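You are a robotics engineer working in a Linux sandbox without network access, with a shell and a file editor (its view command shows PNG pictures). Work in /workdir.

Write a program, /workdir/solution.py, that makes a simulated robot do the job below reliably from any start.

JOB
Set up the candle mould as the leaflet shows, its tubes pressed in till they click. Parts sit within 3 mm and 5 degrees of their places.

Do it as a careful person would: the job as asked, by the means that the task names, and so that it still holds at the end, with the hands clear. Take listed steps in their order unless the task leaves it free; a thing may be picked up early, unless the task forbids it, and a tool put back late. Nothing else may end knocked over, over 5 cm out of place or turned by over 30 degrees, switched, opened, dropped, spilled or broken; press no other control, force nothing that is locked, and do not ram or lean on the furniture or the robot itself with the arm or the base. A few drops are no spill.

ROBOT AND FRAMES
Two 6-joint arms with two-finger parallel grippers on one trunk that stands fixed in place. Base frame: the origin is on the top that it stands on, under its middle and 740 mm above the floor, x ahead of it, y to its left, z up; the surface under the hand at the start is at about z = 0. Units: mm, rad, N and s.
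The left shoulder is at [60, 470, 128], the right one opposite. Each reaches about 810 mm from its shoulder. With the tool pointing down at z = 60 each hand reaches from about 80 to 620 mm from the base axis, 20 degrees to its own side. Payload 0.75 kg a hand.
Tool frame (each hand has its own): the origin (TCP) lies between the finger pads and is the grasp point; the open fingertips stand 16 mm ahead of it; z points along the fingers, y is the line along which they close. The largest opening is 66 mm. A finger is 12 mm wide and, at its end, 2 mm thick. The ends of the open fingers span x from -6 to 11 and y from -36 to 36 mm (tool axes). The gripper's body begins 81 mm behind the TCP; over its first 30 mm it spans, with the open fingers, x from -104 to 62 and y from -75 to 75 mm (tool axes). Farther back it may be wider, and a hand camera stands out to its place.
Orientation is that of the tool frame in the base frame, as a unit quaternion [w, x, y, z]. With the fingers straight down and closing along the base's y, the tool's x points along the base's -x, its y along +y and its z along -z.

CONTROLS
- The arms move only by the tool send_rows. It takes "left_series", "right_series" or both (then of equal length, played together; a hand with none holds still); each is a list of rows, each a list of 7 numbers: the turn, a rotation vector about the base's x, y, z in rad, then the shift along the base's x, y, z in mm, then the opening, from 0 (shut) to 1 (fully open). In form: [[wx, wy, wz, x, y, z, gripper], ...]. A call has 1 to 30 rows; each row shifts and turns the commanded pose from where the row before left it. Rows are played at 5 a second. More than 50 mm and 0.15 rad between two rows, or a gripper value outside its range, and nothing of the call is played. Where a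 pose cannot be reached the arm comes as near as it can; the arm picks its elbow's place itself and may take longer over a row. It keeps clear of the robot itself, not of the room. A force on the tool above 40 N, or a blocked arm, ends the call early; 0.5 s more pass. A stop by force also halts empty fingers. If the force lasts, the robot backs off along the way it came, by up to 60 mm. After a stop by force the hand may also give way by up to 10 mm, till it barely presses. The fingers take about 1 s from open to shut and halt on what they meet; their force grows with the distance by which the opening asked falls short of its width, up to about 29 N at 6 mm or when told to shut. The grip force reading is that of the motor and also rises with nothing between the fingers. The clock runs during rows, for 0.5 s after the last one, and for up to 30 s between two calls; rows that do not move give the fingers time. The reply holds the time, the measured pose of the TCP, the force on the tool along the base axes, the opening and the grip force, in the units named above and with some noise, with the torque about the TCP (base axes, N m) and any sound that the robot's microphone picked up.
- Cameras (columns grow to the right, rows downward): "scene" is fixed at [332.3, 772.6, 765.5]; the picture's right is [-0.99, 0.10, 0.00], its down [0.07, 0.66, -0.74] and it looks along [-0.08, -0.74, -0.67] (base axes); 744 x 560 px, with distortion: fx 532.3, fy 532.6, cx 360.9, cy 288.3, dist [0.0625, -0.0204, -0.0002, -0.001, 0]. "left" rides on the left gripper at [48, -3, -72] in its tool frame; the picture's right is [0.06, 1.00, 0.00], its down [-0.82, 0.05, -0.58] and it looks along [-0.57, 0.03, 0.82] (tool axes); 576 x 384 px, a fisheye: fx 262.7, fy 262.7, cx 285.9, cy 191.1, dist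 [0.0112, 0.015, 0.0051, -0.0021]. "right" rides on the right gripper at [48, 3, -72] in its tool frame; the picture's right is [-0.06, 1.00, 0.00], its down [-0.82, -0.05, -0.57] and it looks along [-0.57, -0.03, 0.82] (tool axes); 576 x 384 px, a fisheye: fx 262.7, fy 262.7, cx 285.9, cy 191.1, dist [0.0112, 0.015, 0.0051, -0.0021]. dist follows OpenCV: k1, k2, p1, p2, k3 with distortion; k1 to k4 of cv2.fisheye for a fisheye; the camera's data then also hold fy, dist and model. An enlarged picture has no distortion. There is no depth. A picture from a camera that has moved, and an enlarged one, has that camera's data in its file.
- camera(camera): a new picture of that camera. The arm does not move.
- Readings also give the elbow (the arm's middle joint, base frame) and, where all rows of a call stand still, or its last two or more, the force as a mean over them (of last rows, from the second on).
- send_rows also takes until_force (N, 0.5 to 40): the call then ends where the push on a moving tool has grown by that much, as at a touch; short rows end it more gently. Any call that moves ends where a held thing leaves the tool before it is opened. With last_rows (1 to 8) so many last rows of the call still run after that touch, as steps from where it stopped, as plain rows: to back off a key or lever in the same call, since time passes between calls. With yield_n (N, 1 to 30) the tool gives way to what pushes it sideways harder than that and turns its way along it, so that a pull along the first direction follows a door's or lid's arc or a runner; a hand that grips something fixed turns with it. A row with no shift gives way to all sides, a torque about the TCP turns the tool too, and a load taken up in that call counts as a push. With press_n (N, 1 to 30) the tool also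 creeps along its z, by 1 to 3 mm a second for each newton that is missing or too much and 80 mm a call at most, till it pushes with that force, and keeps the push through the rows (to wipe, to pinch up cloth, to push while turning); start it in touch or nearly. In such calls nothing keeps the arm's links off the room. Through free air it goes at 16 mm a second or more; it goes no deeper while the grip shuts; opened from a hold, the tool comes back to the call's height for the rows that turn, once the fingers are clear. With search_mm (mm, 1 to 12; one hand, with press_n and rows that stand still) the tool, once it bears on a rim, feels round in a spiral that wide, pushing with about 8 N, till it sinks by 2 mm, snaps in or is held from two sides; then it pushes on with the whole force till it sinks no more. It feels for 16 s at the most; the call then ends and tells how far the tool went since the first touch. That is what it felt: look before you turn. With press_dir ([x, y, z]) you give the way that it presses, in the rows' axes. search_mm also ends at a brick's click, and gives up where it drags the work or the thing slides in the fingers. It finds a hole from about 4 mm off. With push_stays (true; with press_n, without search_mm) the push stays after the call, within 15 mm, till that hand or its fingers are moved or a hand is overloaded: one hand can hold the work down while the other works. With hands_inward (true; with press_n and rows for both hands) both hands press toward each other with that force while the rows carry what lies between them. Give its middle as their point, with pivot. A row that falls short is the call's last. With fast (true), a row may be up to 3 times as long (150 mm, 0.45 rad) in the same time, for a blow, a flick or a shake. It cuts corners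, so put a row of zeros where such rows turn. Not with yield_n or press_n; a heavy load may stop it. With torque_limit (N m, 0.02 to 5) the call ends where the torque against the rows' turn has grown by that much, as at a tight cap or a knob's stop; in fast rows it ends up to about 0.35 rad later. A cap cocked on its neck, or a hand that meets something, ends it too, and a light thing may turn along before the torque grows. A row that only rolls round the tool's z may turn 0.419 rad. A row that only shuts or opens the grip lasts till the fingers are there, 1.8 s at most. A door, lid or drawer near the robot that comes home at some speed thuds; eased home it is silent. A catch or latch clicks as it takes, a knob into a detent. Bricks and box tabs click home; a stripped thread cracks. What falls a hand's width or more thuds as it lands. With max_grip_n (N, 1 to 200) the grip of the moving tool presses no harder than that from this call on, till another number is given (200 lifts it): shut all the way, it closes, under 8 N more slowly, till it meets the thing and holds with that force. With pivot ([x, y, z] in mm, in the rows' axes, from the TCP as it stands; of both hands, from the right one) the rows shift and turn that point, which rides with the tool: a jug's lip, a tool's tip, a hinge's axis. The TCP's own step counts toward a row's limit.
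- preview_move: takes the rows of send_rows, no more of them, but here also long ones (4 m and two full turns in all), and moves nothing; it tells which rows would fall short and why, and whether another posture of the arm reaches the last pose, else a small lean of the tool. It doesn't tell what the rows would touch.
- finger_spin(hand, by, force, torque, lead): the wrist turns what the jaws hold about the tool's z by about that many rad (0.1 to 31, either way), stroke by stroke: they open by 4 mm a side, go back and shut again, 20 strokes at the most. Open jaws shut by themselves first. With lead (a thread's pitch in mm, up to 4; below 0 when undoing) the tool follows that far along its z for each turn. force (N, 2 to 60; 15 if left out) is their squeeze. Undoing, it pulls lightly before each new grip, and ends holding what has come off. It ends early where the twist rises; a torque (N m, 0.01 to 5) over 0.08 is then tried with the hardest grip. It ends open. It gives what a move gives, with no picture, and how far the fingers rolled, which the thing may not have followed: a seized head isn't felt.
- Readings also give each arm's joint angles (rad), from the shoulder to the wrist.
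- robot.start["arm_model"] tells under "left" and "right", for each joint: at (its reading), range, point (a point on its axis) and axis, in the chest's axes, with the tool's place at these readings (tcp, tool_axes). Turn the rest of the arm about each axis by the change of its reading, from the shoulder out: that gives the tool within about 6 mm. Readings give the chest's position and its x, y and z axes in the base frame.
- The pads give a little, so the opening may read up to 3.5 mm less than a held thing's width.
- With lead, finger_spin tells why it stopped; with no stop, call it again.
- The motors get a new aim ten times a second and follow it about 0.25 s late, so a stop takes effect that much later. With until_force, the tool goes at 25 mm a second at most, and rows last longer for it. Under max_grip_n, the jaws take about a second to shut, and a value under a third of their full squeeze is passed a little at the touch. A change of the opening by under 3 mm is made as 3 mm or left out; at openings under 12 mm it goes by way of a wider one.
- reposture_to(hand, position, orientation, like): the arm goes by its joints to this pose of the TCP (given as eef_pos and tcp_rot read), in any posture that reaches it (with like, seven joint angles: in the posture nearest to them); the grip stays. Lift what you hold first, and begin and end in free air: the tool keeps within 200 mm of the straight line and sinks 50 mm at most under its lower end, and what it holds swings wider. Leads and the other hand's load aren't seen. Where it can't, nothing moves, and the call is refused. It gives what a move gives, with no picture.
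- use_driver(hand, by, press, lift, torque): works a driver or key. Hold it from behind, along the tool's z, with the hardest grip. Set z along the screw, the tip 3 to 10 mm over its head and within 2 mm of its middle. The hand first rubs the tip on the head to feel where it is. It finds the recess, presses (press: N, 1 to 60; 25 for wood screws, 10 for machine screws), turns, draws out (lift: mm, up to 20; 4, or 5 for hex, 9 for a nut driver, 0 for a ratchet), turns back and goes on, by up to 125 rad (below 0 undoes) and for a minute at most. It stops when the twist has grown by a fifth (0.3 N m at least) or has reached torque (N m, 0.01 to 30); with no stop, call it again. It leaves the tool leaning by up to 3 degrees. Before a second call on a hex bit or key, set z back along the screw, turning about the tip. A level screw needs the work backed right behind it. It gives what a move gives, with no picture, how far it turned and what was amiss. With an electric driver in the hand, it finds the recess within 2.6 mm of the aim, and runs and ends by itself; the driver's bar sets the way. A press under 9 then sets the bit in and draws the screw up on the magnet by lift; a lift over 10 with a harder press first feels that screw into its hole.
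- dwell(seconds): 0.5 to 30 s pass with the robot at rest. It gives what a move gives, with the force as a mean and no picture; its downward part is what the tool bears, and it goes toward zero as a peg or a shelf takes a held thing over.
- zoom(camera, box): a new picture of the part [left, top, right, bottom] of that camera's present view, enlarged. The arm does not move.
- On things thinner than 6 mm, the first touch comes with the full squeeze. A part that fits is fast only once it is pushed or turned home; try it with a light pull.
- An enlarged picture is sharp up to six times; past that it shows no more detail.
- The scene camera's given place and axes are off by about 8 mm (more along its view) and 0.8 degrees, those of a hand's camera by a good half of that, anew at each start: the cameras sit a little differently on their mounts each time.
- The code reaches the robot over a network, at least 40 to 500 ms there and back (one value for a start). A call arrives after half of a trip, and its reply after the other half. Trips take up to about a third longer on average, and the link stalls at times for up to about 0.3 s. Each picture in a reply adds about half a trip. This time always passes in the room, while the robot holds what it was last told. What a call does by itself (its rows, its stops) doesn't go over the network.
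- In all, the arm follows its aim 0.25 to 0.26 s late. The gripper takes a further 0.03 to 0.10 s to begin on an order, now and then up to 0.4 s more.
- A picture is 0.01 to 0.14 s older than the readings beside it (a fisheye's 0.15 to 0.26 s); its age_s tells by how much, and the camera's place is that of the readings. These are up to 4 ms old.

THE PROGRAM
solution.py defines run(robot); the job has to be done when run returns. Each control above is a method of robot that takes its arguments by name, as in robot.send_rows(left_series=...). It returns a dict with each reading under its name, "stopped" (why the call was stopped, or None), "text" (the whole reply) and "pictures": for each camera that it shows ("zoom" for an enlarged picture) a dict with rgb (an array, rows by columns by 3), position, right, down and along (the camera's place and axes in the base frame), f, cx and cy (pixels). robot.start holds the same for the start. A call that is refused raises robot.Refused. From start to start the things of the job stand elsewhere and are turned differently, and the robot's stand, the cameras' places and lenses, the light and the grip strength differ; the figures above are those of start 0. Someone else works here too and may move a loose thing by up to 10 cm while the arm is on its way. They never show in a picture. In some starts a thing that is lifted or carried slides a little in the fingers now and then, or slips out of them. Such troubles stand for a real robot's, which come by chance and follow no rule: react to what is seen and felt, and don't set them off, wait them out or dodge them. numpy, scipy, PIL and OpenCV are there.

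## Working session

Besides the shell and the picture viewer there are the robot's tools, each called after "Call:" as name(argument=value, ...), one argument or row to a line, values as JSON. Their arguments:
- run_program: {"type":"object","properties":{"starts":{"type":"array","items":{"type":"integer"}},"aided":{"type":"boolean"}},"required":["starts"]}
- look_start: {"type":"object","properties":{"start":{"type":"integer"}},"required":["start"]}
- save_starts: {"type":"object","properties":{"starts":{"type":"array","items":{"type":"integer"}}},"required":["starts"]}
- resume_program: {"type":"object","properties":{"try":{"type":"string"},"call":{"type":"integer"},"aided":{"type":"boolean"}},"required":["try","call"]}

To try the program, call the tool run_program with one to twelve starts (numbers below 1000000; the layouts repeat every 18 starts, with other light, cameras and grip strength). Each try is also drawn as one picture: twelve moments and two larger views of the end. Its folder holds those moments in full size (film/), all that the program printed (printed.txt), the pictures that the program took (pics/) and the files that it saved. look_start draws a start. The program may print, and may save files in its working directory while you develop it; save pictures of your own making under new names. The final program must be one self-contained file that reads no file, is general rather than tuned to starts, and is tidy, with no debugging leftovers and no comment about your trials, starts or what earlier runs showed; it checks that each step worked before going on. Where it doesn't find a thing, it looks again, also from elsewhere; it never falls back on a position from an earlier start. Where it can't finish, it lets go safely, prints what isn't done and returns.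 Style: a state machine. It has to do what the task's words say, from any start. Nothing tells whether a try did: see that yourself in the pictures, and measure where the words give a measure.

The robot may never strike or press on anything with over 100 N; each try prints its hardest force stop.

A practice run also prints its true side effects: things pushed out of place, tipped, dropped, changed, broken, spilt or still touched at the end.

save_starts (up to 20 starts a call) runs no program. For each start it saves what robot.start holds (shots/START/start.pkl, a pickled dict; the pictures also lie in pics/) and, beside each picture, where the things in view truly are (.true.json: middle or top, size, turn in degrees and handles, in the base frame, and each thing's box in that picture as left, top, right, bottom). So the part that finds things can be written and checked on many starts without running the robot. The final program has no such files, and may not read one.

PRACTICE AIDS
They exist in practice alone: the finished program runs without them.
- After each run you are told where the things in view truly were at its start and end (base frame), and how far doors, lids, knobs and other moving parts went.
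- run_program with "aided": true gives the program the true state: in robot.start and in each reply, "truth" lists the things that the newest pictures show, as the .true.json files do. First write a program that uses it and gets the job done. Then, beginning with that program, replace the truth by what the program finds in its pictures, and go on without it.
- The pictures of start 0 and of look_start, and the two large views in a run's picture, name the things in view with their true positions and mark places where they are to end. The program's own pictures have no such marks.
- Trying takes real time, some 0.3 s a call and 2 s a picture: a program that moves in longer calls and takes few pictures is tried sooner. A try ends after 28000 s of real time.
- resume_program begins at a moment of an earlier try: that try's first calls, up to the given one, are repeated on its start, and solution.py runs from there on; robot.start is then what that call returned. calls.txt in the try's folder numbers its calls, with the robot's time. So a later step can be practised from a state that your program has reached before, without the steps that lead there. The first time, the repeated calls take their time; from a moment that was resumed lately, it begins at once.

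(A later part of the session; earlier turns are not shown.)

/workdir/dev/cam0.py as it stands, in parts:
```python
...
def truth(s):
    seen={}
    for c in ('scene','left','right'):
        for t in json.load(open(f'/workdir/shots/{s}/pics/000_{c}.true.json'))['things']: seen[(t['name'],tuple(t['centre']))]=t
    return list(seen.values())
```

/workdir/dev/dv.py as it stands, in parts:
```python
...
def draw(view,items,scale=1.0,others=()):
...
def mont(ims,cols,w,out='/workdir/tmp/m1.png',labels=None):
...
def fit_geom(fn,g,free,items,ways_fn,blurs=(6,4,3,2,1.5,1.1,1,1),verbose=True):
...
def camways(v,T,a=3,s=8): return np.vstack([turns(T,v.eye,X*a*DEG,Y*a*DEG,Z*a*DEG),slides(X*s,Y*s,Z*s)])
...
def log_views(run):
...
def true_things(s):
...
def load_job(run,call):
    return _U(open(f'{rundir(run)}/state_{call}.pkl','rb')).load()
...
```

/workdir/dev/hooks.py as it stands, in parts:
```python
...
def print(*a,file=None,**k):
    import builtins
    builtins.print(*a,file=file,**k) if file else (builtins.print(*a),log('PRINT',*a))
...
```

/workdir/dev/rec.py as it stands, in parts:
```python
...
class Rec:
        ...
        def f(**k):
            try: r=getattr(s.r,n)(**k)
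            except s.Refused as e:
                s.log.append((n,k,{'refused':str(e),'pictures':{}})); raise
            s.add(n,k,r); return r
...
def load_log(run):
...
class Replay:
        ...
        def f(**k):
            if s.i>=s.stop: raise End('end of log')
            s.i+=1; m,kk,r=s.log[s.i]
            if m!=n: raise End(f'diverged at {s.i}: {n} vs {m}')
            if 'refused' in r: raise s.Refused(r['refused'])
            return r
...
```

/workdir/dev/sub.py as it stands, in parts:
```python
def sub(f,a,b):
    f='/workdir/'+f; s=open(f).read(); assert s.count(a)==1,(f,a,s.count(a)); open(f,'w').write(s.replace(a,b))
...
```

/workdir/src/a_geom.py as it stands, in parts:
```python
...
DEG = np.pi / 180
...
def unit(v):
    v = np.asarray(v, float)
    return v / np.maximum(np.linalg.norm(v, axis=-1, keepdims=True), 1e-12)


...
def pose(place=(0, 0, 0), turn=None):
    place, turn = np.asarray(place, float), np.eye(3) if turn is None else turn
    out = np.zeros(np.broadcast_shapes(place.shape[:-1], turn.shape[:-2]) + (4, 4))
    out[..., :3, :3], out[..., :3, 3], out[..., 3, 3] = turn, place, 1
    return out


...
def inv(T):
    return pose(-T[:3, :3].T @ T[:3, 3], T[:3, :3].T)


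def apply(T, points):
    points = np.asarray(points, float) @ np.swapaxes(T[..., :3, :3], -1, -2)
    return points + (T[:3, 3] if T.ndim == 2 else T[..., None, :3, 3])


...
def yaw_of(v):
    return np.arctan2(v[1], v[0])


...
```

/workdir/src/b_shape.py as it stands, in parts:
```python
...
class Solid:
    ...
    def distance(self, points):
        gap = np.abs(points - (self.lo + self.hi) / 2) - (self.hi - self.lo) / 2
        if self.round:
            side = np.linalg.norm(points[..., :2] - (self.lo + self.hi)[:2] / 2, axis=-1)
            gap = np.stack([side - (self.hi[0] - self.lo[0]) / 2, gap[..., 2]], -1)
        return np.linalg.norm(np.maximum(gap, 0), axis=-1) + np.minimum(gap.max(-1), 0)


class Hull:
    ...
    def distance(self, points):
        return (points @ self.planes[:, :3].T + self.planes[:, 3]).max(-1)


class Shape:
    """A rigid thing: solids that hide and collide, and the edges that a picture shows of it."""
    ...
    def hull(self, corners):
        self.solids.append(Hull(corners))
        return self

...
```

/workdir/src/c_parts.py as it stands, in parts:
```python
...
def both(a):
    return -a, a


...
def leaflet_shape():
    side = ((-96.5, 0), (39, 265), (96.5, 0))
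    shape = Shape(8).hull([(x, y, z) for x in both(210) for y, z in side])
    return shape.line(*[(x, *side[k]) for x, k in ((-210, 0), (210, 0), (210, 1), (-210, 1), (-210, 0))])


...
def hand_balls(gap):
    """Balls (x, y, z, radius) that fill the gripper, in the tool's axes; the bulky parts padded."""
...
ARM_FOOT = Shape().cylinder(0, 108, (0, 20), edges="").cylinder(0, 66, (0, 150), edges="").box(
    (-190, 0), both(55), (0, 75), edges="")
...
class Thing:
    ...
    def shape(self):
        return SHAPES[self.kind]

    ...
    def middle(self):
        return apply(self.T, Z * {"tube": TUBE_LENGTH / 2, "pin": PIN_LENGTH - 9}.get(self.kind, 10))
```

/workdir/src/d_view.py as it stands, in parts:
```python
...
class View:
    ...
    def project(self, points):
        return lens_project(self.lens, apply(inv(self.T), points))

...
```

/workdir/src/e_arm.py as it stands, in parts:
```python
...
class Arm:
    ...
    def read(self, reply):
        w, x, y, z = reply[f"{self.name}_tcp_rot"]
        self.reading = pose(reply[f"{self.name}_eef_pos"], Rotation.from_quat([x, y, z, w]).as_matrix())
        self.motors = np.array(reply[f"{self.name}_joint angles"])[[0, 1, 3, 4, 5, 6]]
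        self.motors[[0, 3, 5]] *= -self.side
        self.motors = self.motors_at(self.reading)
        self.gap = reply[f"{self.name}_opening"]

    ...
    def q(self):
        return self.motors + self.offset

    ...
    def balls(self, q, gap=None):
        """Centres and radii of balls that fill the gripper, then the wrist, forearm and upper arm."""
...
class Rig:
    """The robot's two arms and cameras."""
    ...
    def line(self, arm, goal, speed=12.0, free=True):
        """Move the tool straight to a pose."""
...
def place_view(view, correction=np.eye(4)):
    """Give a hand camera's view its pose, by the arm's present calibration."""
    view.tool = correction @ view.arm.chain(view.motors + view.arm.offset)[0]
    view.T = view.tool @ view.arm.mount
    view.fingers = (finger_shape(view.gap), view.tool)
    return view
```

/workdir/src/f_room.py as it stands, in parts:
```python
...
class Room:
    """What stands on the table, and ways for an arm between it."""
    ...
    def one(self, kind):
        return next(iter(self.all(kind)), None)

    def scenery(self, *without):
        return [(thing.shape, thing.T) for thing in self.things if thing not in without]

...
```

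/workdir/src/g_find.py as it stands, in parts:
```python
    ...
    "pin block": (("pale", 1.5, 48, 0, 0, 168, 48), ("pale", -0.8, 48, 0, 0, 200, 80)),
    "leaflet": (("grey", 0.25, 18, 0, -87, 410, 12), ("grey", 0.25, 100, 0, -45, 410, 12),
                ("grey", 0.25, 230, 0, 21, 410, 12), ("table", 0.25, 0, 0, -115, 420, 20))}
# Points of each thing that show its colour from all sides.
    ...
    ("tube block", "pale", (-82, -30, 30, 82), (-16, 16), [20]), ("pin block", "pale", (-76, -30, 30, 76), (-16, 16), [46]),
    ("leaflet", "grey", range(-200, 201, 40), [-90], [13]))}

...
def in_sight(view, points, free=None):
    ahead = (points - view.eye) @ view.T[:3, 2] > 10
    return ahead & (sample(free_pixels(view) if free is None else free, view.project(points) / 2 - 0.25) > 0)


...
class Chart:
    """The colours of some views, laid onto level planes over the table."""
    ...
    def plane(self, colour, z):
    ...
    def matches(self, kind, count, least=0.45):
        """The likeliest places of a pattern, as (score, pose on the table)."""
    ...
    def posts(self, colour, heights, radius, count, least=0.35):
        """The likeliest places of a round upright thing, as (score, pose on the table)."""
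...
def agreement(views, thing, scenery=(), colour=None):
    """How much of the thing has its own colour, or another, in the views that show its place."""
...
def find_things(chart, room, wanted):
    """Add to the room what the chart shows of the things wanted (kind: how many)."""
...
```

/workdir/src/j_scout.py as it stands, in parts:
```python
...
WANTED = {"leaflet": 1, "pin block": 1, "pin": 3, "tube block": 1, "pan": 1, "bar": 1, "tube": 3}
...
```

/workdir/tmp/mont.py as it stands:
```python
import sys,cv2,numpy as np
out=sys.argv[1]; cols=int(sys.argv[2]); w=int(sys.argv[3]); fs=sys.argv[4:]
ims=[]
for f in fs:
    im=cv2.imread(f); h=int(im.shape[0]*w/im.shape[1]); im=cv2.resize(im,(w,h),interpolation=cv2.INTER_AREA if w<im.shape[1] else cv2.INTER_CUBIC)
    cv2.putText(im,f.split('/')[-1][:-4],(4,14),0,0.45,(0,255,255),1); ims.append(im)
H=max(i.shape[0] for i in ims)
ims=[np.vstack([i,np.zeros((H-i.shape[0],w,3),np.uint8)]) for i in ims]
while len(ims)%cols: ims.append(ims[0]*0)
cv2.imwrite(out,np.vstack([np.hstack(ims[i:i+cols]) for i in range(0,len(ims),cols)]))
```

```bash
cd /workdir; python3 - <<'E'
exec(open('dev/dv.py').read())
L=load_log('025_start82')
am=L[0][2]['arm_model']
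print(am['left']['range'], am['left']['at'])
for i,(n,k,r) in enumerate(L):
    if 'left_joint angles' in r and r['left_joint angles'][3]>2.6: print(i,n,r['left_joint angles'],r['left_eef_pos'],r['left_elbow'],r.get('stopped'),[l for l in r['text'].split('\n') if 'short' in l or 'near' in l or 'reach' in l][:2])
E
grep -n ">>\|PRINT" runs/025_start82/out.txt | head -40
```

```text
[[-3.05433, 3.05433], [-1.81514, 1.22173], [0.0, 0.0], [0.03491, 3.10669], [-3.05433, 3.05433], [-1.8326, 2.19911], [-3.05433, 3.05433]] [0.52691, -0.01292, 0.0, 1.49592, -0.0007, 1.67883, 0.52342]
125 send_rows [1.065, -0.747, 0.0, 2.737, -0.14, 0.986, 0.599] [151.9, 352.0, 71.3] [-18.0, 609.8, 388.9] None []
127 send_rows [1.03, -0.674, 0.0, 2.784, -0.15, 0.862, 0.574] [157.5, 351.6, 50.3] [-12.9, 591.0, 400.0] None ["left hand out of reach, approached as far as the arm can: row 2 (row 2: the arm would meet the robot's body; short by 5.0 mm and 0.0 rad)"]
129 send_rows [1.03, -0.674, 0.0, 2.784, -0.15, 0.86, 0.574] [157.4, 351.8, 50.0] [-12.1, 591.0, 400.0] None ["left hand out of reach, approached as far as the arm can: row 1 (row 1: the arm would meet the robot's body; short by 10.0 mm and 0.017 rad)"]
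130 send_rows [1.03, -0.674, 0.0, 2.786, -0.15, 0.86, 0.574] [157.4, 351.9, 49.9] [-12.1, 591.0, 400.0] None ["left hand out of reach, approached as far as the arm can: row 1 (row 1: the arm would meet the robot's body; short by 8.0 mm and 0.035 rad)"]
131 send_rows [1.03, -0.674, 0.0, 2.786, -0.15, 0.86, 0.574] [157.4, 352.0, 49.9] [-12.1, 591.0, 400.0] None ["left hand out of reach, approached as far as the arm can: row 1 (row 1: the arm would meet the robot's body; short by 9.0 mm and 0.035 rad)"]
132 send_rows [1.03, -0.674, 0.0, 2.786, -0.15, 0.86, 0.574] [157.3, 352.0, 49.8] [-12.1, 591.0, 400.0] None ["left hand out of reach, approached as far as the arm can: row 1 (row 1: the arm would meet the robot's body; short by 9.0 mm and 0.017 rad)"]
133 send_rows [1.03, -0.674, 0.0, 2.786, -0.15, 0.86, 0.574] [157.2, 352.3, 49.7] [-12.9, 591.0, 400.0] None ["left hand out of reach, approached as far as the arm can: row 1 (row 1: the arm would meet the robot's body; short by 9.0 mm and 0.017 rad)"]
134 send_rows [1.025, -0.707, 0.0, 2.782, -0.157, 0.913, 0.574] [156.4, 358.9, 54.3] [-18.2, 598.1, 395.1] None ["left hand out of reach, approached as far as the arm can: row 1 (row 1: the arm would meet the robot's body; short by 3.0 mm and 0.017 rad)"]
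135 send_rows [1.023, -0.709, 0.0, 2.78, -0.157, 0.916, 0.572] [156.3, 359.4, 54.5] [-18.2, 598.1, 395.1] None ["left hand out of reach, approached as far as the arm can: row 1 (row 1: the arm would meet the robot's body; short by 18.0 mm and 0.052 rad)"]
136 send_rows [1.018, -0.707, 0.0, 2.78, -0.155, 0.922, 0.571] [156.5, 361.0, 54.6] [-19.0, 597.2, 395.0] None []
137 send_rows [1.018, -0.707, 0.0, 2.777, -0.155, 0.922, 0.576] [156.9, 359.8, 55.5] [-19.0, 597.2, 395.0] None []
138 send_rows [1.054, -0.815, 0.0, 2.627, -0.175, 1.223, 0.614] [155.4, 368.2, 109.8] [-28.2, 624.1, 377.0] None []
139 send_rows [1.049, -0.819, 0.0, 2.63, -0.175, 1.222, 0.6] [155.6, 368.7, 109.1] [-28.9, 625.0, 376.1] None []
147 send_rows [1.55, -0.705, 0.0, 2.717, -0.428, 1.264, 1.059] [141.2, 369.1, 84.4] [56.8, 619.0, 395.0] None ["left hand out of reach, approached as far as the arm can: row 10 (row 10: the arm would meet the robot's body; short by 5.0 mm and 0.0 rad)"]
149 send_rows [1.552, -0.709, 0.0, 2.719, -0.428, 1.264, 1.059] [140.9, 369.4, 84.2] [56.8, 619.9, 395.2] None ["left hand out of reach, approached as far as the arm can: row 1 (row 1: the arm would meet the robot's body; short by 18.0 mm and 0.07 rad)"]
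151 send_rows [1.559, -0.728, 0.0, 2.719, -0.431, 1.286, 1.052] [141.3, 372.4, 87.1] [58.1, 624.7, 392.1] None ["left hand out of reach, approached as far as the arm can: row 1 (row 1: the arm would meet the robot's body; short by 25.0 mm and 0.07 rad)"]
152 send_rows [1.574, -0.798, 0.0, 2.693, -0.45, 1.454, 0.988] [146.1, 393.4, 107.8] [60.9, 642.9, 380.0] None ["left hand out of reach, approached as far as the arm can: row 2 (row 2: the arm would meet the robot's body; short by 5.0 mm and 0.017 rad)"]
153 send_rows [1.557, -0.836, 0.0, 2.704, -0.469, 1.515, 0.946] [151.2, 408.3, 112.3] [56.9, 653.0, 373.2] None ["left hand out of reach, approached as far as the arm can: row 8 (row 8: the arm would meet the robot's body; short by 8.0 mm and 0.017 rad)"]
154 send_rows [1.555, -0.88, 0.0, 2.731, -0.487, 1.588, 0.923] [154.4, 428.5, 113.7] [56.9, 663.0, 364.8] None ["left hand out of reach, approached as far as the arm can: row 9 (row 9: the arm would meet the robot's body; short by 9.0 mm and 0.035 rad)"]
155 send_rows [1.548, -1.021, 0.0, 2.719, -0.621, 1.902, 0.723] [169.7, 483.9, 153.3] [55.1, 695.1, 336.1] None ["left hand out of reach, approached as far as the arm can: row 7 (row 7: the arm would meet the robot's body; short by 3.0 mm and 0.017 rad)"]
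157 send_rows [1.545, -1.021, 0.0, 2.719, -0.621, 1.897, 0.721] [169.9, 483.5, 152.9] [54.1, 695.0, 335.8] None []
159 send_rows [1.511, -1.197, 0.0, 2.639, -1.292, 2.196, -0.049] [211.3, 549.2, 272.0] [45.1, 727.1, 292.9] None ['left hand out of reach, approached as far as the arm can: row 5 (row 5: joint 5 at its end (1 is at the shoulder); short by 11.0 mm and 0.035 rad)']
1:[0] >> survey 0s c0 
3:[42] >> choose 79s c0 
8:[46] PRINT choose: the tube is not where it was
9:[46] >> recover 97s c0 
10:[46] >> choose 97s c0 
11:[46] >> search 97s c0 
13:[48] >> choose 100s c0 
22:[59] PRINT choose: the tube is not where it was
23:[59] >> recover 131s c0 
24:[59] >> choose 131s c0 
25:[59] >> search 131s c0 
27:[61] >> choose 135s c0 
32:[65] PRINT choose: the tube is not where it was
33:[65] >> recover 141s c0 
34:[65] >> choose 141s c0 
35:[65] >> search 141s c0 
37:[67] >> choose 144s c0 
42:[71] PRINT choose: the tube is not where it was
43:[71] >> recover 150s c0 
44:[71] >> choose 150s c0 
45:[71] >> search 150s c0 
47:[73] >> choose 153s c0 
52:[77] >> take 160s c0 ('left', 'tube', array([311., -21.,  14.]), 0.0, np.float64(9.1), np.float64(45.9))
57:[94] >> carry 199s c0 
59:[97] >> set_in 208s c0 
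73:[112] >> press 228s c0 
78:[116] >> release 236s c1 
83:[119] >> choose 240s c1 
84:[119] >> take 240s c1 ('left', 'tube', array([178., 340.,  18.]), 60.0, np.float64(14.7), np.float64(45.9))
89:[136] PRINT take: the fingers missed the tube
90:[136] >> recover 266s c1 
91:[138] >> choose 270s c1 
92:[138] >> search 270s c1 
94:[141] >> choose 276s c1 
97:[143] >> take 279s c1 ('left', 'tube', array([178., 340.,  18.]), 60.0, np.float64(14.7), np.float64(45.9))
101:[156] PRINT take: the robot refuses: row 1 steps farther than a row can; nothing moved
102:[156] >> recover 301s c1 
103:[157] >> choose 303s c1 
104:[157] >> check 303s c1 
105:[158] PRINT check: the robot refuses: row 1 steps farther than a row can; nothing moved
```

```bash
cd /workdir; python3 - <<'E'
exec(open('dev/dv.py').read())
import os,collections
# extremes of joint readings and unusual reply lines across runs
lines=collections.Counter(); 
for d in sorted(os.listdir('runs')):
    if int(d[:3])<14: continue
    try: L=load_log(d)
    except Exception as e: continue
    Q=np.array([r[h+'_joint angles'] for n,k,r in L if 'left_joint angles' in r for h in('left','right')])
    print(d,Q.min(0)[[1,3,5]],Q.max(0)[[1,3,5]])
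    import re
    for n,k,r in L[1:]:
        for l in r.get('text','').split('\n'):
            lines[re.sub(r'-?\d+\.?\d*(e-?\d+)?','#',l)[:150]]+=1
for l,c in lines.most_common(): print(c,l)
E
```

```text
014_start56 [-0.57  1.34  0.94] [0.37 1.82 1.41]
015_start36 [-0.91  0.68  0.49] [0.79 2.5  1.99]
015_start37 [-0.91  0.98  0.41] [0.85 2.8  1.93]
015_start40 [-0.9   0.46  0.53] [0.82 2.33 2.03]
015_start44 [-0.91  0.7   0.61] [0.81 2.26 2.05]
015_start47 [-0.9   0.64  0.55] [0.65 2.55 2.08]
016_start36 [-0.58  0.82  0.82] [0.51 2.21 1.76]
017_start37 [-0.56  0.84  1.36] [0.85 1.81 1.82]
018_start37 [-0.56  0.76  0.61] [0.52 2.2  1.89]
019_start47 [-0.57  0.52  0.79] [0.65 2.05 1.99]
020_start47 [-0.57  0.52  0.79] [0.66 2.05 1.99]
021_start47 [-0.57  0.8   0.79] [0.5  2.37 1.83]
022_start47 [-0.57  0.8   1.29] [0.49 1.83 1.93]
023_start36 [-0.91  0.68  0.48] [0.96 2.52 1.98]
023_start37 [-0.92  0.84  0.4 ] [0.85 2.79 1.95]
023_start42 [-0.9   0.59  0.39] [0.83 2.45 1.96]
023_start47 [-0.9   0.72  0.53] [0.64 2.55 2.04]
024_start72 [-0.89  0.55  0.36] [0.96 2.52 1.99]
024_start73 [-0.9   0.87  0.41] [0.88 2.76 2.01]
024_start74 [-0.9   0.62  0.44] [0.98 2.56 1.9 ]
024_start75 [-0.9   0.62  0.56] [0.92 2.3  1.97]
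024_start76 [-0.89  0.28  0.46] [0.81 2.34 2.12]
024_start77 [-0.92  0.63  0.51] [0.86 2.55 1.9 ]
025_start78 [-0.89  0.77  0.39] [0.77 2.52 1.94]
025_start79 [-0.9   0.62  0.58] [0.93 2.54 1.97]
025_start80 [-0.93  0.87  0.58] [0.82 2.3  1.91]
025_start81 [-0.93  0.53  0.46] [0.74 2.44 1.91]
025_start82 [-1.2   0.35  0.59] [0.73 2.79 2.2 ]
025_start83 [-0.92  0.34  0.51] [0.86 2.49 2.09]
5680 clock: #
5680 left_eef_pos: [#, #, #]
5680 left_tcp_rot: [#, #, #, #]
5680 left_wrist_force: [#, #, #]
5680 left_wrist_torque: [#, #, #]
5680 left_opening: #
5680 left_grip_force: #
5680 left_joint angles: [#, #, #, #, #, #, #]
5680 left_elbow: [#, #, #]
5680 right_eef_pos: [#, #, #]
5680 right_tcp_rot: [#, #, #, #]
5680 right_wrist_force: [#, #, #]
5680 right_wrist_torque: [#, #, #]
5680 right_opening: #
5680 right_grip_force: #
5680 right_joint angles: [#, #, #, #, #, #, #]
5680 right_elbow: [#, #, #]
5680 chest position: [#, #, #]
5680 chest axes: [[#, #, #], [#, #, #], [#, #, #]]
3229 left joints allow a turn about the tool's z of: [#, #]
2449 right joints allow a turn about the tool's z of: [#, #]
1737 # times; it has an f, cx and cy of its own
941 left_mean force: [#, #, #]
941 right_mean force: [#, #, #]
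526 taken
83 heard: snap
23 stops so far: #, the hardest at # N
20 heard: pop
15 left hand out of reach, approached as far as the arm can: row # (row #: the arm would meet the robot's body; short by # mm and # rad)
15 
12 stopped in row # (left hand): the force on the tool passed its limit at # N (the readings are from after the stop); the commanded pose is now the meas
5 heard: pop, pop
5 heard: pop, pop, pop
4 heard: snap, snap, snap
2 heard: snap, snap
1 stopped in row # (left hand): the held thing left the tool; the commanded pose is now the measured one
1 heard: snap, pop
1 stopped in row # (right hand): the held thing left the tool; the commanded pose is now the measured one
1 left hand out of reach, approached as far as the arm can: row # (row #: joint # at its end (# is at the shoulder); short by # mm and # rad)
```

```bash
cd /workdir; cat > tmp/a1.py <<'E'
exec(open('dev/dv.py').read())
import os
def cats(arm):
    c,r=arm.balls(arm.q)
    F=pose(arm.shoulder*(1,1,0))
    P=apply(inv(F),c[:-5]); out=[]
    for s in ARM_FOOT.solids:
        g=s.distance(P)-r[:-5]; out.append((round(g.min()),int(g.argmin())))
    links=c[-12:]; lr=r[-12:]
    g=np.linalg.norm(c[:-12,None]-links[None,7:],axis=-1)-r[:-12,None]-lr[7:]
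    out.append((round(g.min()),int(g.min(1).argmin())))
    t=arm.tool
    hb=c[:-12]
    rad=np.linalg.norm(hb[:,:2]-arm.shoulder[:2],axis=1)-r[:-12]
    return out, round(rad.min()), hb[rad.argmin()].round(), r[rad.argmin()]
L=load_log('025_start82')
class F: start=L[0][2]
rig=Rig(F); a=rig.arms[0]
print(len(hand_balls(40)))
for i in (125,127,130,134,136,137,138,147,149,151,152,153,154,155,157):
    a.read(L[i][2]); print(i,a.q.round(2),cats(a),'body' in L[i][2]['text'])
for run in ('023_start37','024_start73'):
    L=load_log(run)
    for i,(n,k,r) in enumerate(L):
        for a in rig.arms:
            if a.name+'_joint angles' in r and r[a.name+'_joint angles'][3]>2.7 and a.name+'_series' in k:
                a.read(r); print(run,i,a.q.round(2),cats(a))
E
python3 tmp/a1.py
```

```text
50
125 [-1.07 -0.75  2.74  0.14  0.98 -0.6 ] ([(46, 16), (10, 45), (62, 45), (66, 45)], 69, array([115., 371., 267.]), np.float64(45.0)) False
127 [-1.03 -0.67  2.78  0.15  0.86 -0.58] ([(37, 16), (13, 45), (50, 45), (72, 45)], 72, array([120., 370., 246.]), np.float64(45.0)) True
130 [-1.03 -0.67  2.79  0.15  0.86 -0.58] ([(37, 16), (13, 45), (50, 45), (72, 45)], 72, array([120., 370., 245.]), np.float64(45.0)) True
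134 [-1.02 -0.71  2.78  0.16  0.91 -0.57] ([(34, 16), (7, 45), (50, 45), (66, 45)], 68, array([119., 373., 250.]), np.float64(45.0)) True
136 [-1.02 -0.71  2.78  0.16  0.92 -0.57] ([(37, 16), (6, 45), (50, 45), (65, 45)], 68, array([120., 374., 250.]), np.float64(45.0)) False
137 [-1.02 -0.71  2.78  0.16  0.92 -0.58] ([(35, 16), (7, 45), (51, 45), (66, 45)], 69, array([119., 373., 251.]), np.float64(45.0)) False
138 [-1.06 -0.82  2.63  0.18  1.22 -0.62] ([(78, 16), (18, 45), (95, 45), (58, 45)], 69, array([116., 371., 306.]), np.float64(45.0)) False
147 [-1.55 -0.71  2.72  0.43  1.26 -1.06] ([(47, 1), (-3, 45), (57, 45), (50, 45)], 63, array([ 74., 390., 144.]), np.float64(18.0)) True
149 [-1.55 -0.71  2.72  0.43  1.26 -1.06] ([(47, 1), (-4, 45), (57, 45), (49, 45)], 62, array([ 74., 391., 144.]), np.float64(18.0)) True
151 [-1.56 -0.73  2.72  0.43  1.29 -1.05] ([(48, 1), (-7, 45), (58, 45), (46, 45)], 59, array([ 74., 394., 147.]), np.float64(18.0)) True
152 [-1.58 -0.8   2.69  0.45  1.45 -0.99] ([(63, 1), (-1, 45), (64, 12), (31, 45)], 43, array([ 77., 411., 167.]), np.float64(18.0)) True
153 [-1.56 -0.84  2.7   0.47  1.51 -0.95] ([(66, 1), (3, 45), (61, 12), (22, 45)], 33, array([ 81., 423., 171.]), np.float64(18.0)) True
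154 [-1.55 -0.88  2.73  0.49  1.59 -0.93] ([(67, 1), (3, 12), (56, 12), (9, 45)], 20, array([ 83., 439., 171.]), np.float64(18.0)) True
155 [-1.55 -1.02  2.72  0.62  1.9  -0.72] ([(105, 1), (-9, 12), (81, 37), (5, 45)], 18, array([ 93., 484., 206.]), np.float64(18.0)) True
157 [-1.55 -1.02  2.72  0.62  1.9  -0.72] ([(106, 1), (-7, 12), (81, 37), (5, 45)], 18, array([ 94., 484., 205.]), np.float64(18.0)) False
023_start37 115 [ 0.6  -0.61  2.71  0.34  0.9  -1.32] ([(58, 18), (22, 43), (73, 43), (70, 43)], 88, array([ 108., -375.,  141.]), np.float64(18.0))
023_start37 117 [ 0.64 -0.52  2.77  0.37  0.76 -1.33] ([(44, 24), (26, 43), (58, 43), (79, 51)], 91, array([ 169., -388.,  230.]), np.float64(45.0))
023_start37 119 [ 0.65 -0.52  2.77  0.38  0.75 -1.33] ([(45, 24), (27, 43), (58, 43), (79, 51)], 92, array([ 168., -387.,  229.]), np.float64(45.0))
023_start37 120 [ 0.65 -0.51  2.76  0.38  0.75 -1.33] ([(46, 24), (29, 43), (60, 43), (80, 51)], 94, array([ 170., -386.,  229.]), np.float64(45.0))
023_start37 121 [ 0.64 -0.5   2.76  0.39  0.75 -1.35] ([(46, 27), (29, 43), (60, 43), (80, 51)], 94, array([ 172., -387.,  229.]), np.float64(45.0))
023_start37 122 [ 0.69 -0.41  2.79  0.43  0.63 -1.36] ([(34, 27), (34, 43), (56, 43), (73, 51)], 97, array([ 169., -380.,  211.]), np.float64(45.0))
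023_start37 123 [ 0.7  -0.42  2.79  0.42  0.62 -1.34] ([(37, 27), (35, 43), (56, 43), (73, 51)], 97, array([ 169., -379.,  211.]), np.float64(45.0))
023_start37 124 [ 0.7  -0.56  2.71  0.33  0.84 -1.21] ([(67, 20), (36, 43), (77, 43), (83, 43)], 98, array([ 169., -378.,  251.]), np.float64(45.0))
024_start73 117 [ 0.74 -0.51  2.73  0.2   0.8  -1.09] ([(46, 22), (30, 43), (64, 43), (80, 43)], 96, array([ 106., -366.,  121.]), np.float64(18.0))
024_start73 119 [ 0.74 -0.49  2.73  0.21  0.79 -1.11] ([(46, 22), (31, 43), (64, 43), (82, 43)], 97, array([ 106., -365.,  119.]), np.float64(18.0))
024_start73 120 [ 0.76 -0.41  2.76  0.23  0.68 -1.12] ([(35, 27), (35, 43), (58, 43), (82, 51)], 101, array([ 106., -361.,  101.]), np.float64(18.0))
024_start73 121 [ 0.77 -0.41  2.76  0.22  0.68 -1.11] ([(36, 27), (34, 43), (57, 43), (82, 51)], 100, array([ 106., -361.,  100.]), np.float64(18.0))
```

```bash
cd /workdir; ls runs/025_start82/film; python3 tmp/mont.py tmp/m1.png 2 744 runs/025_start82/film/$(ls runs/025_start82/film | sed -n 10p) runs/025_start82/film/$(ls runs/025_start82/film | sed -n 11p)
```

```text
00_0s.png
01_31s.png
02_45s.png
03_72s.png
04_100s.png
05_118s.png
06_144s.png
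07_172s.png
08_204s.png
09_243s.png
10_272s.png
11_308s.png
```

```bash
cd /workdir; cat > tmp/a2.py <<'E'
exec(open('dev/dv.py').read())
import os,re
for d in sorted(os.listdir('runs')):
    if int(d[:3])<23: continue
    st=sorted(int(f[6:-4]) for f in os.listdir('runs/'+d) if f.startswith('state_'))
    if not st or st[0]>60: continue
    s=int(d.split('start')[1]); J=load_job(d,st[0]); tr=true_things(s)
    lf=[t for t in tr if t.kind=='leaflet']; m=J.room.one('leaflet')
    if not lf: print(d,'no truth',m.T[:3,3]); continue
    lf=lf[0]
    if m is None: print(d,'none'); continue
    e=inv(lf.T)@m.T
    near=min(lf.shape.distance(apply(inv(lf.T)@t.T,t.shape.points)).min() for t in tr if t.kind=='tube')
    print(d,s%18,lf.T[:2,3].round(),round(yaw_of(lf.T[:3,0])/DEG),'err',e[:3,3].round(1),round(yaw_of(e[:3,0])/DEG,1),'tube gap',round(near))
E
python3 tmp/a2.py
```

```text
023_start36 no truth [-181.87   27.33    5.95]
023_start37 no truth [-190.79  115.63    2.12]
023_start42 6 [669.  22.] -85 err [-3.1 -0.9  6.4] -0.3 tube gap 272
023_start47 11 [662. -68.] -90 err [-1.8  0.5  6.2] 0.3 tube gap 76
024_start72 no truth [-182.28   27.22    5.36]
024_start73 no truth [-190.36  116.01    1.9 ]
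024_start74 2 [700.  19.] -93 err [-9.3 -1.3  6.1] 1.4 tube gap 122
024_start75 3 [ 691. -141.] -89 err [-2.8  9.7 -1.8] 0.0 tube gap 214
024_start76 4 [568. -71.] -98 err [-5.2  6.9  6.8] 0.5 tube gap 195
024_start77 5 [667. -29.] -77 err [4.3 4.1 5.1] 0.1 tube gap 133
025_start78 6 [669.  22.] -85 err [-2.5 -3.1  4.3] -0.1 tube gap 272
025_start79 no truth [690.77 -43.5    4.26]
025_start80 8 [677.  26.] -92 err [-4.2 11.7  5.7] -0.7 tube gap 49
025_start81 9 [ 711. -124.] -91 err [0.3 6.1 0.2] -0.1 tube gap 201
025_start82 10 [ 543. -115.] -91 err [ 5.1 21.9 -4.3] 1.5 tube gap 95
025_start83 11 [662. -68.] -90 err [-3.1  0.6  4.9] 0.2 tube gap 76
```

```bash
cd /workdir; cat > tmp/a3.py <<'E'
exec(open('dev/dv.py').read())
run=sys.argv[1]; s=int(run.split('start')[1])
import os
st=sorted(int(f[6:-4]) for f in os.listdir('runs/'+run) if f.startswith('state_'))
J=load_job(run,st[0]); rig,V=log_views(run)
for a,b in zip(rig.arms,J.rig.arms): a.offset,a.mount=b.offset,b.mount
F=[place_view(v) for v in V if v.kind=='camera' and v.i<=st[0]]
m=J.room.one('leaflet'); lf=[t for t in true_things(s) if t.kind=='leaflet'][0]
pts=apply(m.T,m.shape.points[::4])
sc=[in_sight(v,pts).mean()**2*unit(v.eye-m.middle)[2]/np.linalg.norm(v.eye-m.middle) for v in F]
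o=np.argsort(sc)[::-1][:3]
ims=[]
for k in o:
    ims+=[draw(F[k],[(m.shape,m.T)],1.3),draw(F[k],[(m.shape,lf.T)],1.3)]
mont(ims,2,748)
E
python3 tmp/a3.py 025_start82
```

```text
(no output)
```

View /workdir/tmp/m1.png

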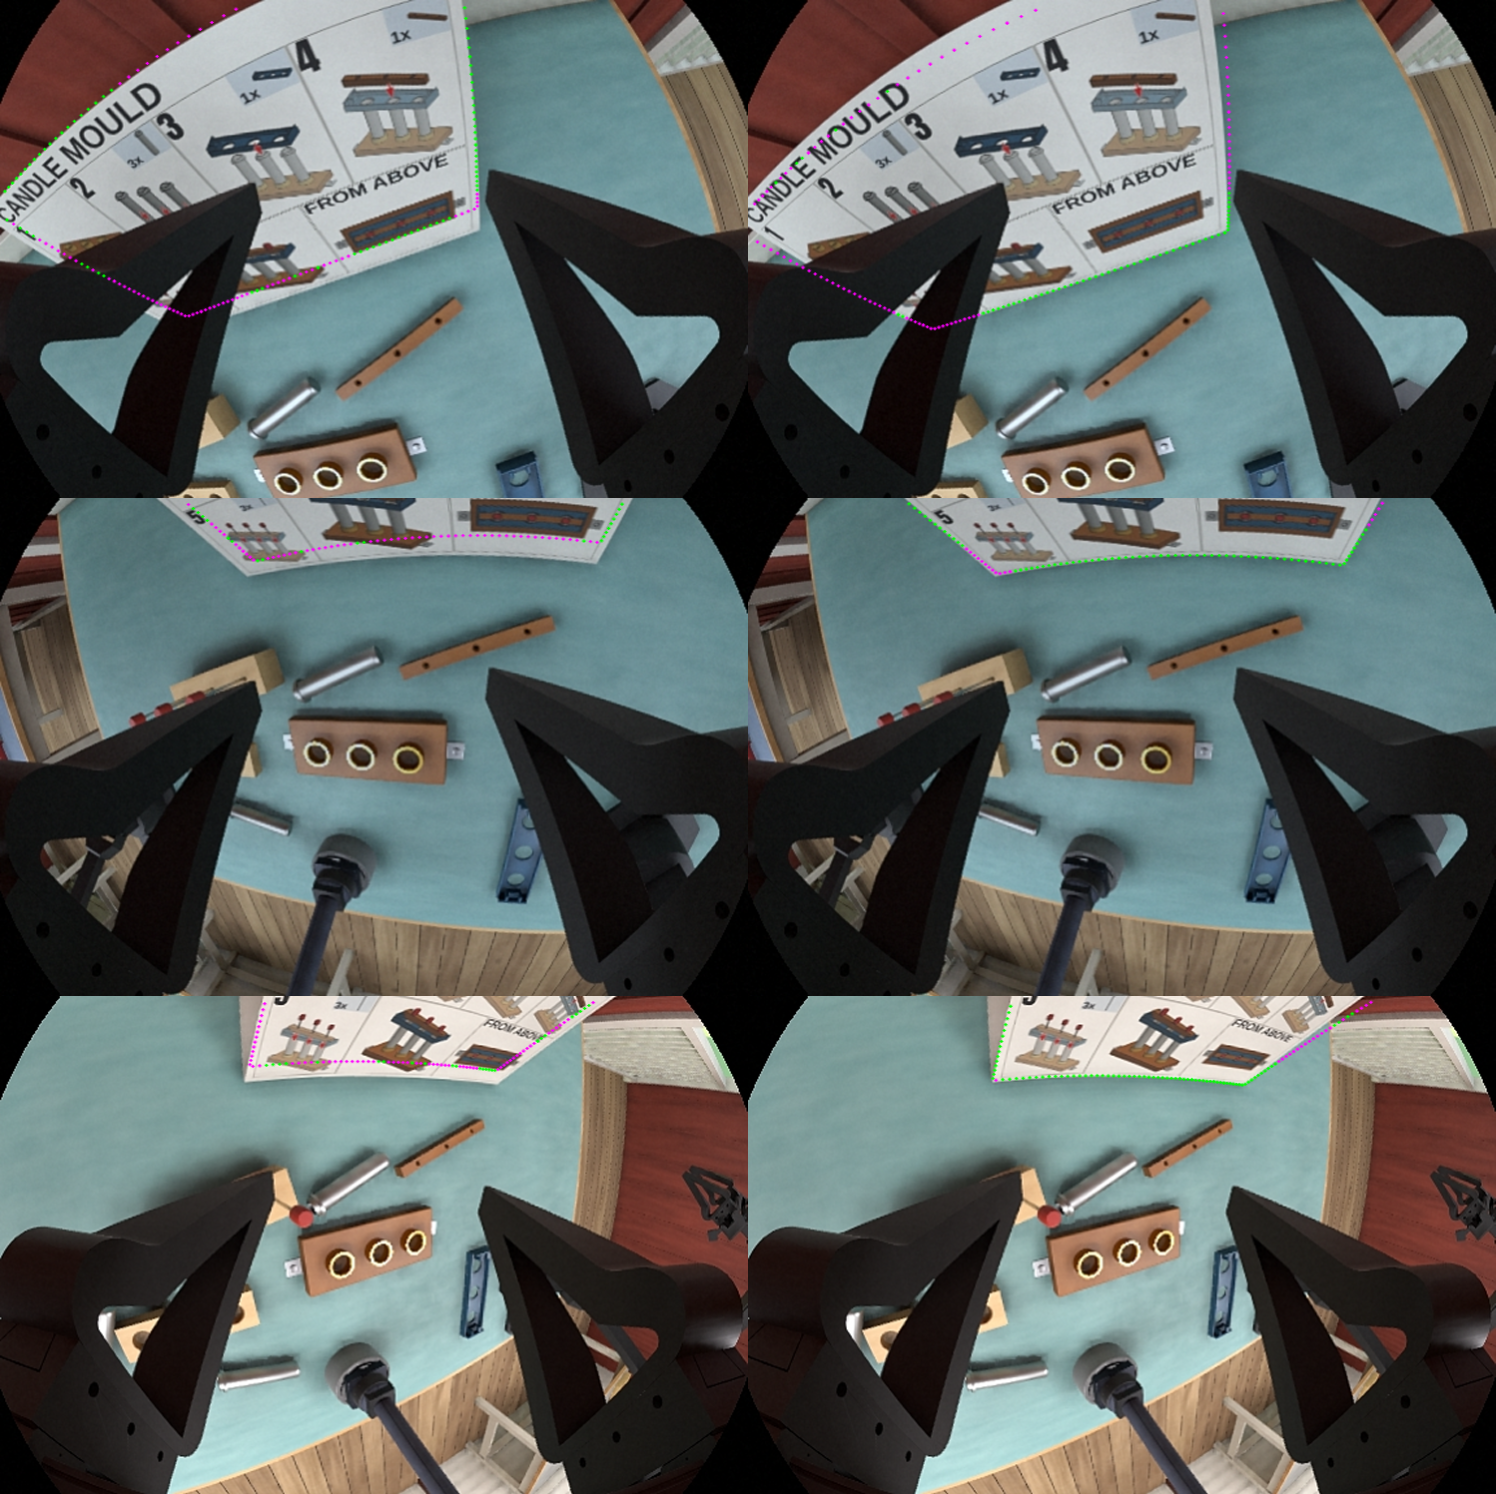

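```bash
cd /workdir; cat > tmp/a4.py <<'E'
exec(open('dev/dv.py').read())
import os
print({tuple(t['size']) for s in range(18) for t in cam0.truth(s) if t['name']=='leaflet'}, [t for t in cam0.truth(10) if t['name']=='leaflet'][0])
def survey(run):
    st=sorted(int(f[6:-4]) for f in os.listdir('runs/'+run) if f.startswith('state_'))
    J=load_job(run,st[0]); rig,V=log_views(run)
    for a,b in zip(rig.arms,J.rig.arms): a.offset,a.mount=b.offset,b.mount
    return J,[place_view(v) for v in V if v.kind=='camera' and v.i<=st[0]]
def fn(g):
    side=((g['y0'],0),(g['y1'],g['z1']),(96.5,0)); w=g['w']
    sh=Shape(8).hull([(x,y,z) for x in both(w) for y,z in side])
    return sh.line(*[(x,*side[k]) for x,k in ((-w,0),(w,0),(w,1),(-w,1),(-w,0))])
for run in ('025_start82','024_start76','024_start75','025_start78','025_start80'):
    J,F=survey(run); s=int(run.split('start')[1]); lf=[t for t in true_things(s) if t.kind=='leaflet'][0]
    items=[[v,lf.T.copy(),[v.fingers]] for v in F]
    g=fit_geom(fn,dict(y0=-96.5,y1=39,z1=282,w=210),['y0','y1','z1','w'],items,lambda v,T:camways(v,T,0.15,0.5),blurs=(8,6,4,3,2,1.5,1.1,1))
E
python3 tmp/a4.py
```

```text
{(420.0, 193.0, 265.0)} {'name': 'leaflet', 'centre': [543.0, -115.0, 133.0], 'size': [420.0, 193.0, 265.0], 'yaw': -91.0, 'tilt': 0, 'foot_top_z': [0.0, 265.0], 'box': [73, 186, 399, 402]}
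{'y0': -97.17, 'y1': 52.53, 'z1': 266.72, 'w': 210.47}
{'y0': -91.26, 'y1': 59.84, 'z1': 264.22, 'w': 211.97}
{'y0': -89.05, 'y1': 59.93, 'z1': 264.61, 'w': 211.91}
{'y0': -98.33, 'y1': 52.97, 'z1': 262.7, 'w': 211.67}
{'y0': -92.63, 'y1': 59.48, 'z1': 265.06, 'w': 212.18}
```

```bash
cd /workdir; cat dev/sub.py; for d in runs/02[3-5]*; do echo -n "$(basename $d): "; grep "fit[0-9]* \(examine\|<listcomp>\)" $d/out.txt | awk '{k=$1" "$4; if(!(k in b)||$5>b[k]) b[k]=$5; if(!(k in o)){o[k]=1; ord[++n]=k}} END{for(i=1;i<=n;i++){split(ord[i],a," "); printf "%s %s, ", a[2], b[ord[i]]}; print ""}'; done; grep -B8 -A8 "not where" runs/025_start83/out.txt
```

```text
def sub(f,a,b):
    f='/workdir/'+f; s=open(f).read(); assert s.count(a)==1,(f,a,s.count(a)); open(f,'w').write(s.replace(a,b))
def between(f,a,b,new):
    "replace from the start of a up to (not including) b"
    f='/workdir/'+f; s=open(f).read(); assert s.count(a)==1,(f,a,s.count(a)); i=s.index(a); j=s.index(b,i+1) if b else len(s); open(f,'w').write(s[:i]+new+s[j:])
023_start36: tube 0.83, tube 0.78, tube 0.77, tube 0.81, tube 0.79, tube 0.79, tube 0.81, tube 0.80, tube 0.80, tube 0.81, tube 0.80, tube 0.81, pan 0.91, bar 0.98, 
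023_start37: tube 0.86, tube 0.70, tube 0.84, pan 0.87, bar 0.97, 
023_start42: tube 0.81, tube 0.78, tube 0.99, pan 0.91, pan 0.90, bar 0.96, 
023_start47: tube 0.67, tube 0.89, tube 0.98, pan 0.90, bar 0.97, 
024_start72: tube 0.85, tube 0.79, tube 0.81, tube 0.85, pan 0.90, bar 0.97, 
024_start73: tube 0.70, tube 0.88, tube 0.86, pan 0.90, bar 0.97, 
024_start74: tube 0.81, tube 0.87, tube 0.78, pan 0.93, bar 0.98, 
024_start75: tube 0.81, tube 0.71, tube 0.76, pan 0.93, bar 0.98, 
024_start76: tube 0.77, tube 0.89, tube 0.80, tube 0.77, pan 0.92, bar 0.97, 
024_start77: tube 0.83, tube 0.84, tube 0.82, pan 0.87, bar 0.97, 
025_start78: tube 0.84, tube 0.86, tube 1.00, pan 0.92, bar 0.97, 
025_start79: tube 0.79, tube 0.88, tube 0.75, tube 0.80, pan 0.93, bar 0.97, 
025_start80: tube 0.79, tube 0.73, tube 0.83, tube 0.78, pan 0.87, bar 0.97, bar 0.94, bar 0.98, bar 0.93, bar 0.98, bar 0.98, bar 0.98, bar 0.98, bar 0.94, bar 0.95, bar 0.97, bar 0.98, 
025_start81: tube 0.81, tube 0.79, tube 0.84, pan 0.95, bar 0.97, 
025_start82: tube 0.38, tube 0.44, tube 0.86, tube 0.86, tube 0.48, tube 0.47, tube 0.37, tube 0.44, tube 0.37, tube 0.46, tube 0.45, tube 0.64, tube 0.90, 
025_start83: tube 0.76, tube 0.85, tube 0.00, tube 0.00, tube 0.99, pan 0.89, bar 0.97, 
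[47]    fit1 examine tube 0.76 n206 m0.45 [ 0.   0.  -2.  -5.  -0.4  0.2]
[47]    fit2 examine tube 0.52 n206 m0.28 [-0.  -0.  -1.9  1.  -2.   1. ]
[49]    fit3 examine tube 0.85 n204 m0.50 [ 0.  -0.   0.  -3.7  1.5  1.5]
[49]    fit4 examine tube 0.59 n208 m0.32 [ 0.   0.   0.  -4.7  1.7  1.1]
[52]    fit5 examine tube 0.00 n0 m-inf [0. 0. 0. 0. 0. 0.]
[52]    fit6 examine tube 0.00 n0 m-inf [0. 0. 0. 0. 0. 0.]
[54]    fit7 examine tube 0.00 n0 m-inf [0. 0. 0. 0. 0. 0.]
[54]    fit8 examine tube 0.00 n0 m-inf [0. 0. 0. 0. 0. 0.]
[54] PRINT choose: the tube is not where it was
[54] >> recover 146s c0 
[54] >> choose 146s c0 
[54] >> search 146s c0 
[67] [('base', 260, 1), ('leaflet', 663, -65), ('pin block', 328, 295), ('pin', 342, 236), ('pin', 331, 295), ('pin', 319, 353), ('tube block', 231, 271), ('pan', 271, -362), ('bar', 409, -191), ('tube', 449, 142), ('tube', 403, 9), ('tube', 227, 131)]
[67] >> choose 179s c0 
[69]    fit9 examine tube 0.99 n135 m0.61 [ 0.   0.  -0.  -3.3 -9.   1.5]
[69]    fit10 examine tube 0.64 n77 m0.31 [ 0.   0.  -0.  -3.2 -9.   1.3]
[69] >> take 183s c0 ('right', 'tube', array([403.,   9.,  16.]), -60.0, np.float64(14.3), np.float64(45.9))
```

```bash
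cd /workdir; cp -r src bak/src_025; python3 - <<'E'
import sys; sys.path.insert(0,'dev')
from sub import *
sub('src/c_parts.py',"(39, 265)","(56.5, 265)")
sub('src/g_find.py','''("grey", 0.25, 18, 0, -87, 410, 12), ("grey", 0.25, 100, 0, -45, 410, 12),
                ("grey", 0.25, 230, 0, 21, 410, 12)''','''("grey", 0.25, 18, 0, -86, 410, 12), ("grey", 0.25, 100, 0, -39, 410, 12),
                ("grey", 0.25, 230, 0, 36, 410, 12)''')
sub('src/g_find.py',"[-90], [13]","[-89], [13]")
E
cat > tmp/a5.py <<'E'
exec(open('dev/dv.py').read())
import os,gc
def survey(run):
    st=sorted(int(f[6:-4]) for f in os.listdir('runs/'+run) if f.startswith('state_'))
    J=load_job(run,st[0]); rig,V=log_views(run)
    for a,b in zip(rig.arms,J.rig.arms): a.offset,a.mount=b.offset,b.mount
    return J,rig,[place_view(v) for v in V if v.kind=='camera' and v.i<=st[0]]
def ev(run):
    J,rig,F=survey(run); s=int(run.split('start')[1]); tr=true_things(s)
    room=Room(rig); room.things=[J.room.one('base')]; room.table=J.room.table
    find_things(Chart(F),room,WANTED)
    out=[]
    for t in room.things[1:]:
        c=[o for o in tr if o.kind==t.kind]
        if not c: out.append(f'{t.kind}?'); continue
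        o=min(c,key=lambda o:np.linalg.norm(o.middle-t.middle)); d=np.linalg.norm(o.middle-t.middle)
        if t.kind=='leaflet': e=inv(o.T)@t.T; out.append(f'leaflet {e[:3,3].round()} {yaw_of(e[:3,0])/DEG:.1f}')
        elif d>9: out.append(f'{t.kind} {t.middle.round()} up{t.upright} off {d:.0f} ({o.middle.round()})')
    print(run,s%18,len(room.things),out,flush=True)
if __name__=='__main__':
  for run in sys.argv[1:]: ev(run); gc.collect()
E
(python3 tmp/a5.py $(cd runs; ls -d 023* 024*) > tmp/o1.txt &  python3 tmp/a5.py $(cd runs; ls -d 025* 015_start40 015_start44) > tmp/o2.txt; wait); cat tmp/o1.txt tmp/o2.txt
```

```text
023_start36 0 12 ['leaflet?']
023_start37 1 12 ['leaflet?', 'pin [  96. -188.  144.] upTrue off 61 ([  99. -249.  144.])']
023_start42 6 11 ['leaflet [ 1. -3.  2.] -0.8']
023_start47 11 11 ['leaflet [2. 2. 1.] -0.5']
024_start72 0 12 ['leaflet?']
024_start73 1 12 ['leaflet?', 'pin [  96. -187.  144.] upTrue off 62 ([  99. -249.  144.])']
024_start74 2 12 ['leaflet [-7. -2.  2.] 0.7']
024_start75 3 12 ['leaflet [-2.  7.  1.] -0.5']
024_start76 4 12 ['leaflet [ 4.  7. -1.] 0.3']
024_start77 5 12 ['leaflet [ 5. -1.  3.] -1.2']
015_start40 4 12 ['leaflet [ 5.  8. -1.] 0.1']
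015_start44 8 12 ['leaflet [-1.  2.  3.] -0.0']
025_start78 6 11 ['leaflet [ 2. -3.  0.] -0.8']
025_start79 7 12 ['leaflet?', 'pin [459. 214. 144.] upTrue off 9 ([462. 205. 144.])', 'tube [119. 315.  15.] upFalse off 10 ([129. 315.  15.])']
025_start80 8 12 ['leaflet [-0.  8.  3.] -1.5']
025_start81 9 12 ['leaflet [-5.  5.  1.] -0.1']
025_start82 10 12 ['leaflet [-1. -1. -1.] 0.8']
025_start83 11 11 ['leaflet [ 1.  1. -0.] -0.6']
```

```bash
cd /workdir; grep -h -m1 "^\[[0-9]*\] \[('base" runs/023_start42/out.txt runs/023_start47/out.txt runs/025_start78/out.txt runs/025_start83/out.txt; cat > tmp/a6.py <<'E'
exec(open('tmp/a5.py').read().split("if __name__")[0])
ims=[]
for run in ('023_start42','025_start83'):
    J,rig,F=survey(run); s=int(run.split('start')[1]); tr=true_things(s)
    t=[t for t in tr if t.kind=='tube' and t.upright][0]; print(t.middle)
    room=Room(rig); room.things=[J.room.one('base')]; room.table=J.room.table
    c=Chart(F); find_things(c,room,{**WANTED,'tube':0})
    print([(round(float(s),2),T[:2,3].round()) for s,T in c.posts("grey", (14, 48, 100), 13, 3,0.1)], agreement(F,t,room.scenery()))
    print([(round(float(s),2),T[:2,3].round()) for s,T in c.matches('tube',6,0.2)])
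    i,j=((t.middle[1::-1]-c.cells[0,0][::-1])/c.CELL).astype(int)
    for z in (14,48,100): ims.append(cv2.cvtColor((255*c.plane('grey',z)[i-30:i+30,j-30:j+30]).astype(np.uint8),cv2.COLOR_GRAY2BGR))
    vs=sorted([v for v in F if in_sight(v,t.middle[None])[0]],key=lambda v:np.linalg.norm(v.eye-t.middle))[:3]
    for v in vs:
        u,w=v.project(t.middle).astype(int); ims.append(cv2.getRectSubPix(np.ascontiguousarray(v.rgb[:,:,::-1]),(100,100),(int(u),int(w))))
mont(ims,6,240)
E
python3 tmp/a6.py
```

```text
[43] [('base', 305, 50), ('leaflet', 668, 25), ('pin block', 428, 179), ('pin', 440, 119), ('pin', 420, 237), ('pin', 431, 179), ('tube block', 275, 320), ('pan', 147, -255), ('bar', 330, -179), ('tube', 210, -74), ('tube', 207, 31)]
[42] [('base', 261, 0), ('leaflet', 663, -66), ('pin block', 328, 294), ('pin', 342, 235), ('pin', 319, 353), ('pin', 331, 294), ('tube block', 231, 270), ('pan', 272, -363), ('bar', 410, -191), ('tube', 452, 143), ('tube', 407, 7)]
[44] [('base', 306, 50), ('leaflet', 666, 24), ('pin block', 428, 179), ('pin', 440, 119), ('pin', 420, 238), ('pin', 430, 179), ('tube block', 276, 320), ('pan', 147, -255), ('bar', 330, -179), ('tube', 210, -70), ('tube', 207, 31)]
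[44] [('base', 260, 1), ('leaflet', 663, -65), ('pin block', 328, 295), ('pin', 342, 236), ('pin', 331, 295), ('pin', 319, 353), ('tube block', 231, 271), ('pan', 271, -362), ('bar', 409, -191), ('tube', 452, 143), ('tube', 407, 7), ('tube', 711, -287)]
[246. 104.  60.]
[(0.36, array([224., -38.])), (0.35, array([238.,  84.])), (0.35, array([249., 112.]))] 0.645
[(0.9, array([210., -74.])), (0.83, array([207.,  32.])), (0.74, array([210., -98.])), (0.72, array([210., -49.])), (0.69, array([193.,  14.])), (0.68, array([221.,  49.]))]
[223. 121.  60.]
[(0.56, array([459., 178.])), (0.54, array([438., 136.])), (0.42, array([424., 112.]))] 0.77821976
[(0.96, array([452., 144.])), (0.96, array([406.,   7.])), (0.82, array([386.,  14.])), (0.79, array([462., 164.])), (0.78, array([442., 122.])), (0.76, array([428.,   4.]))]
```

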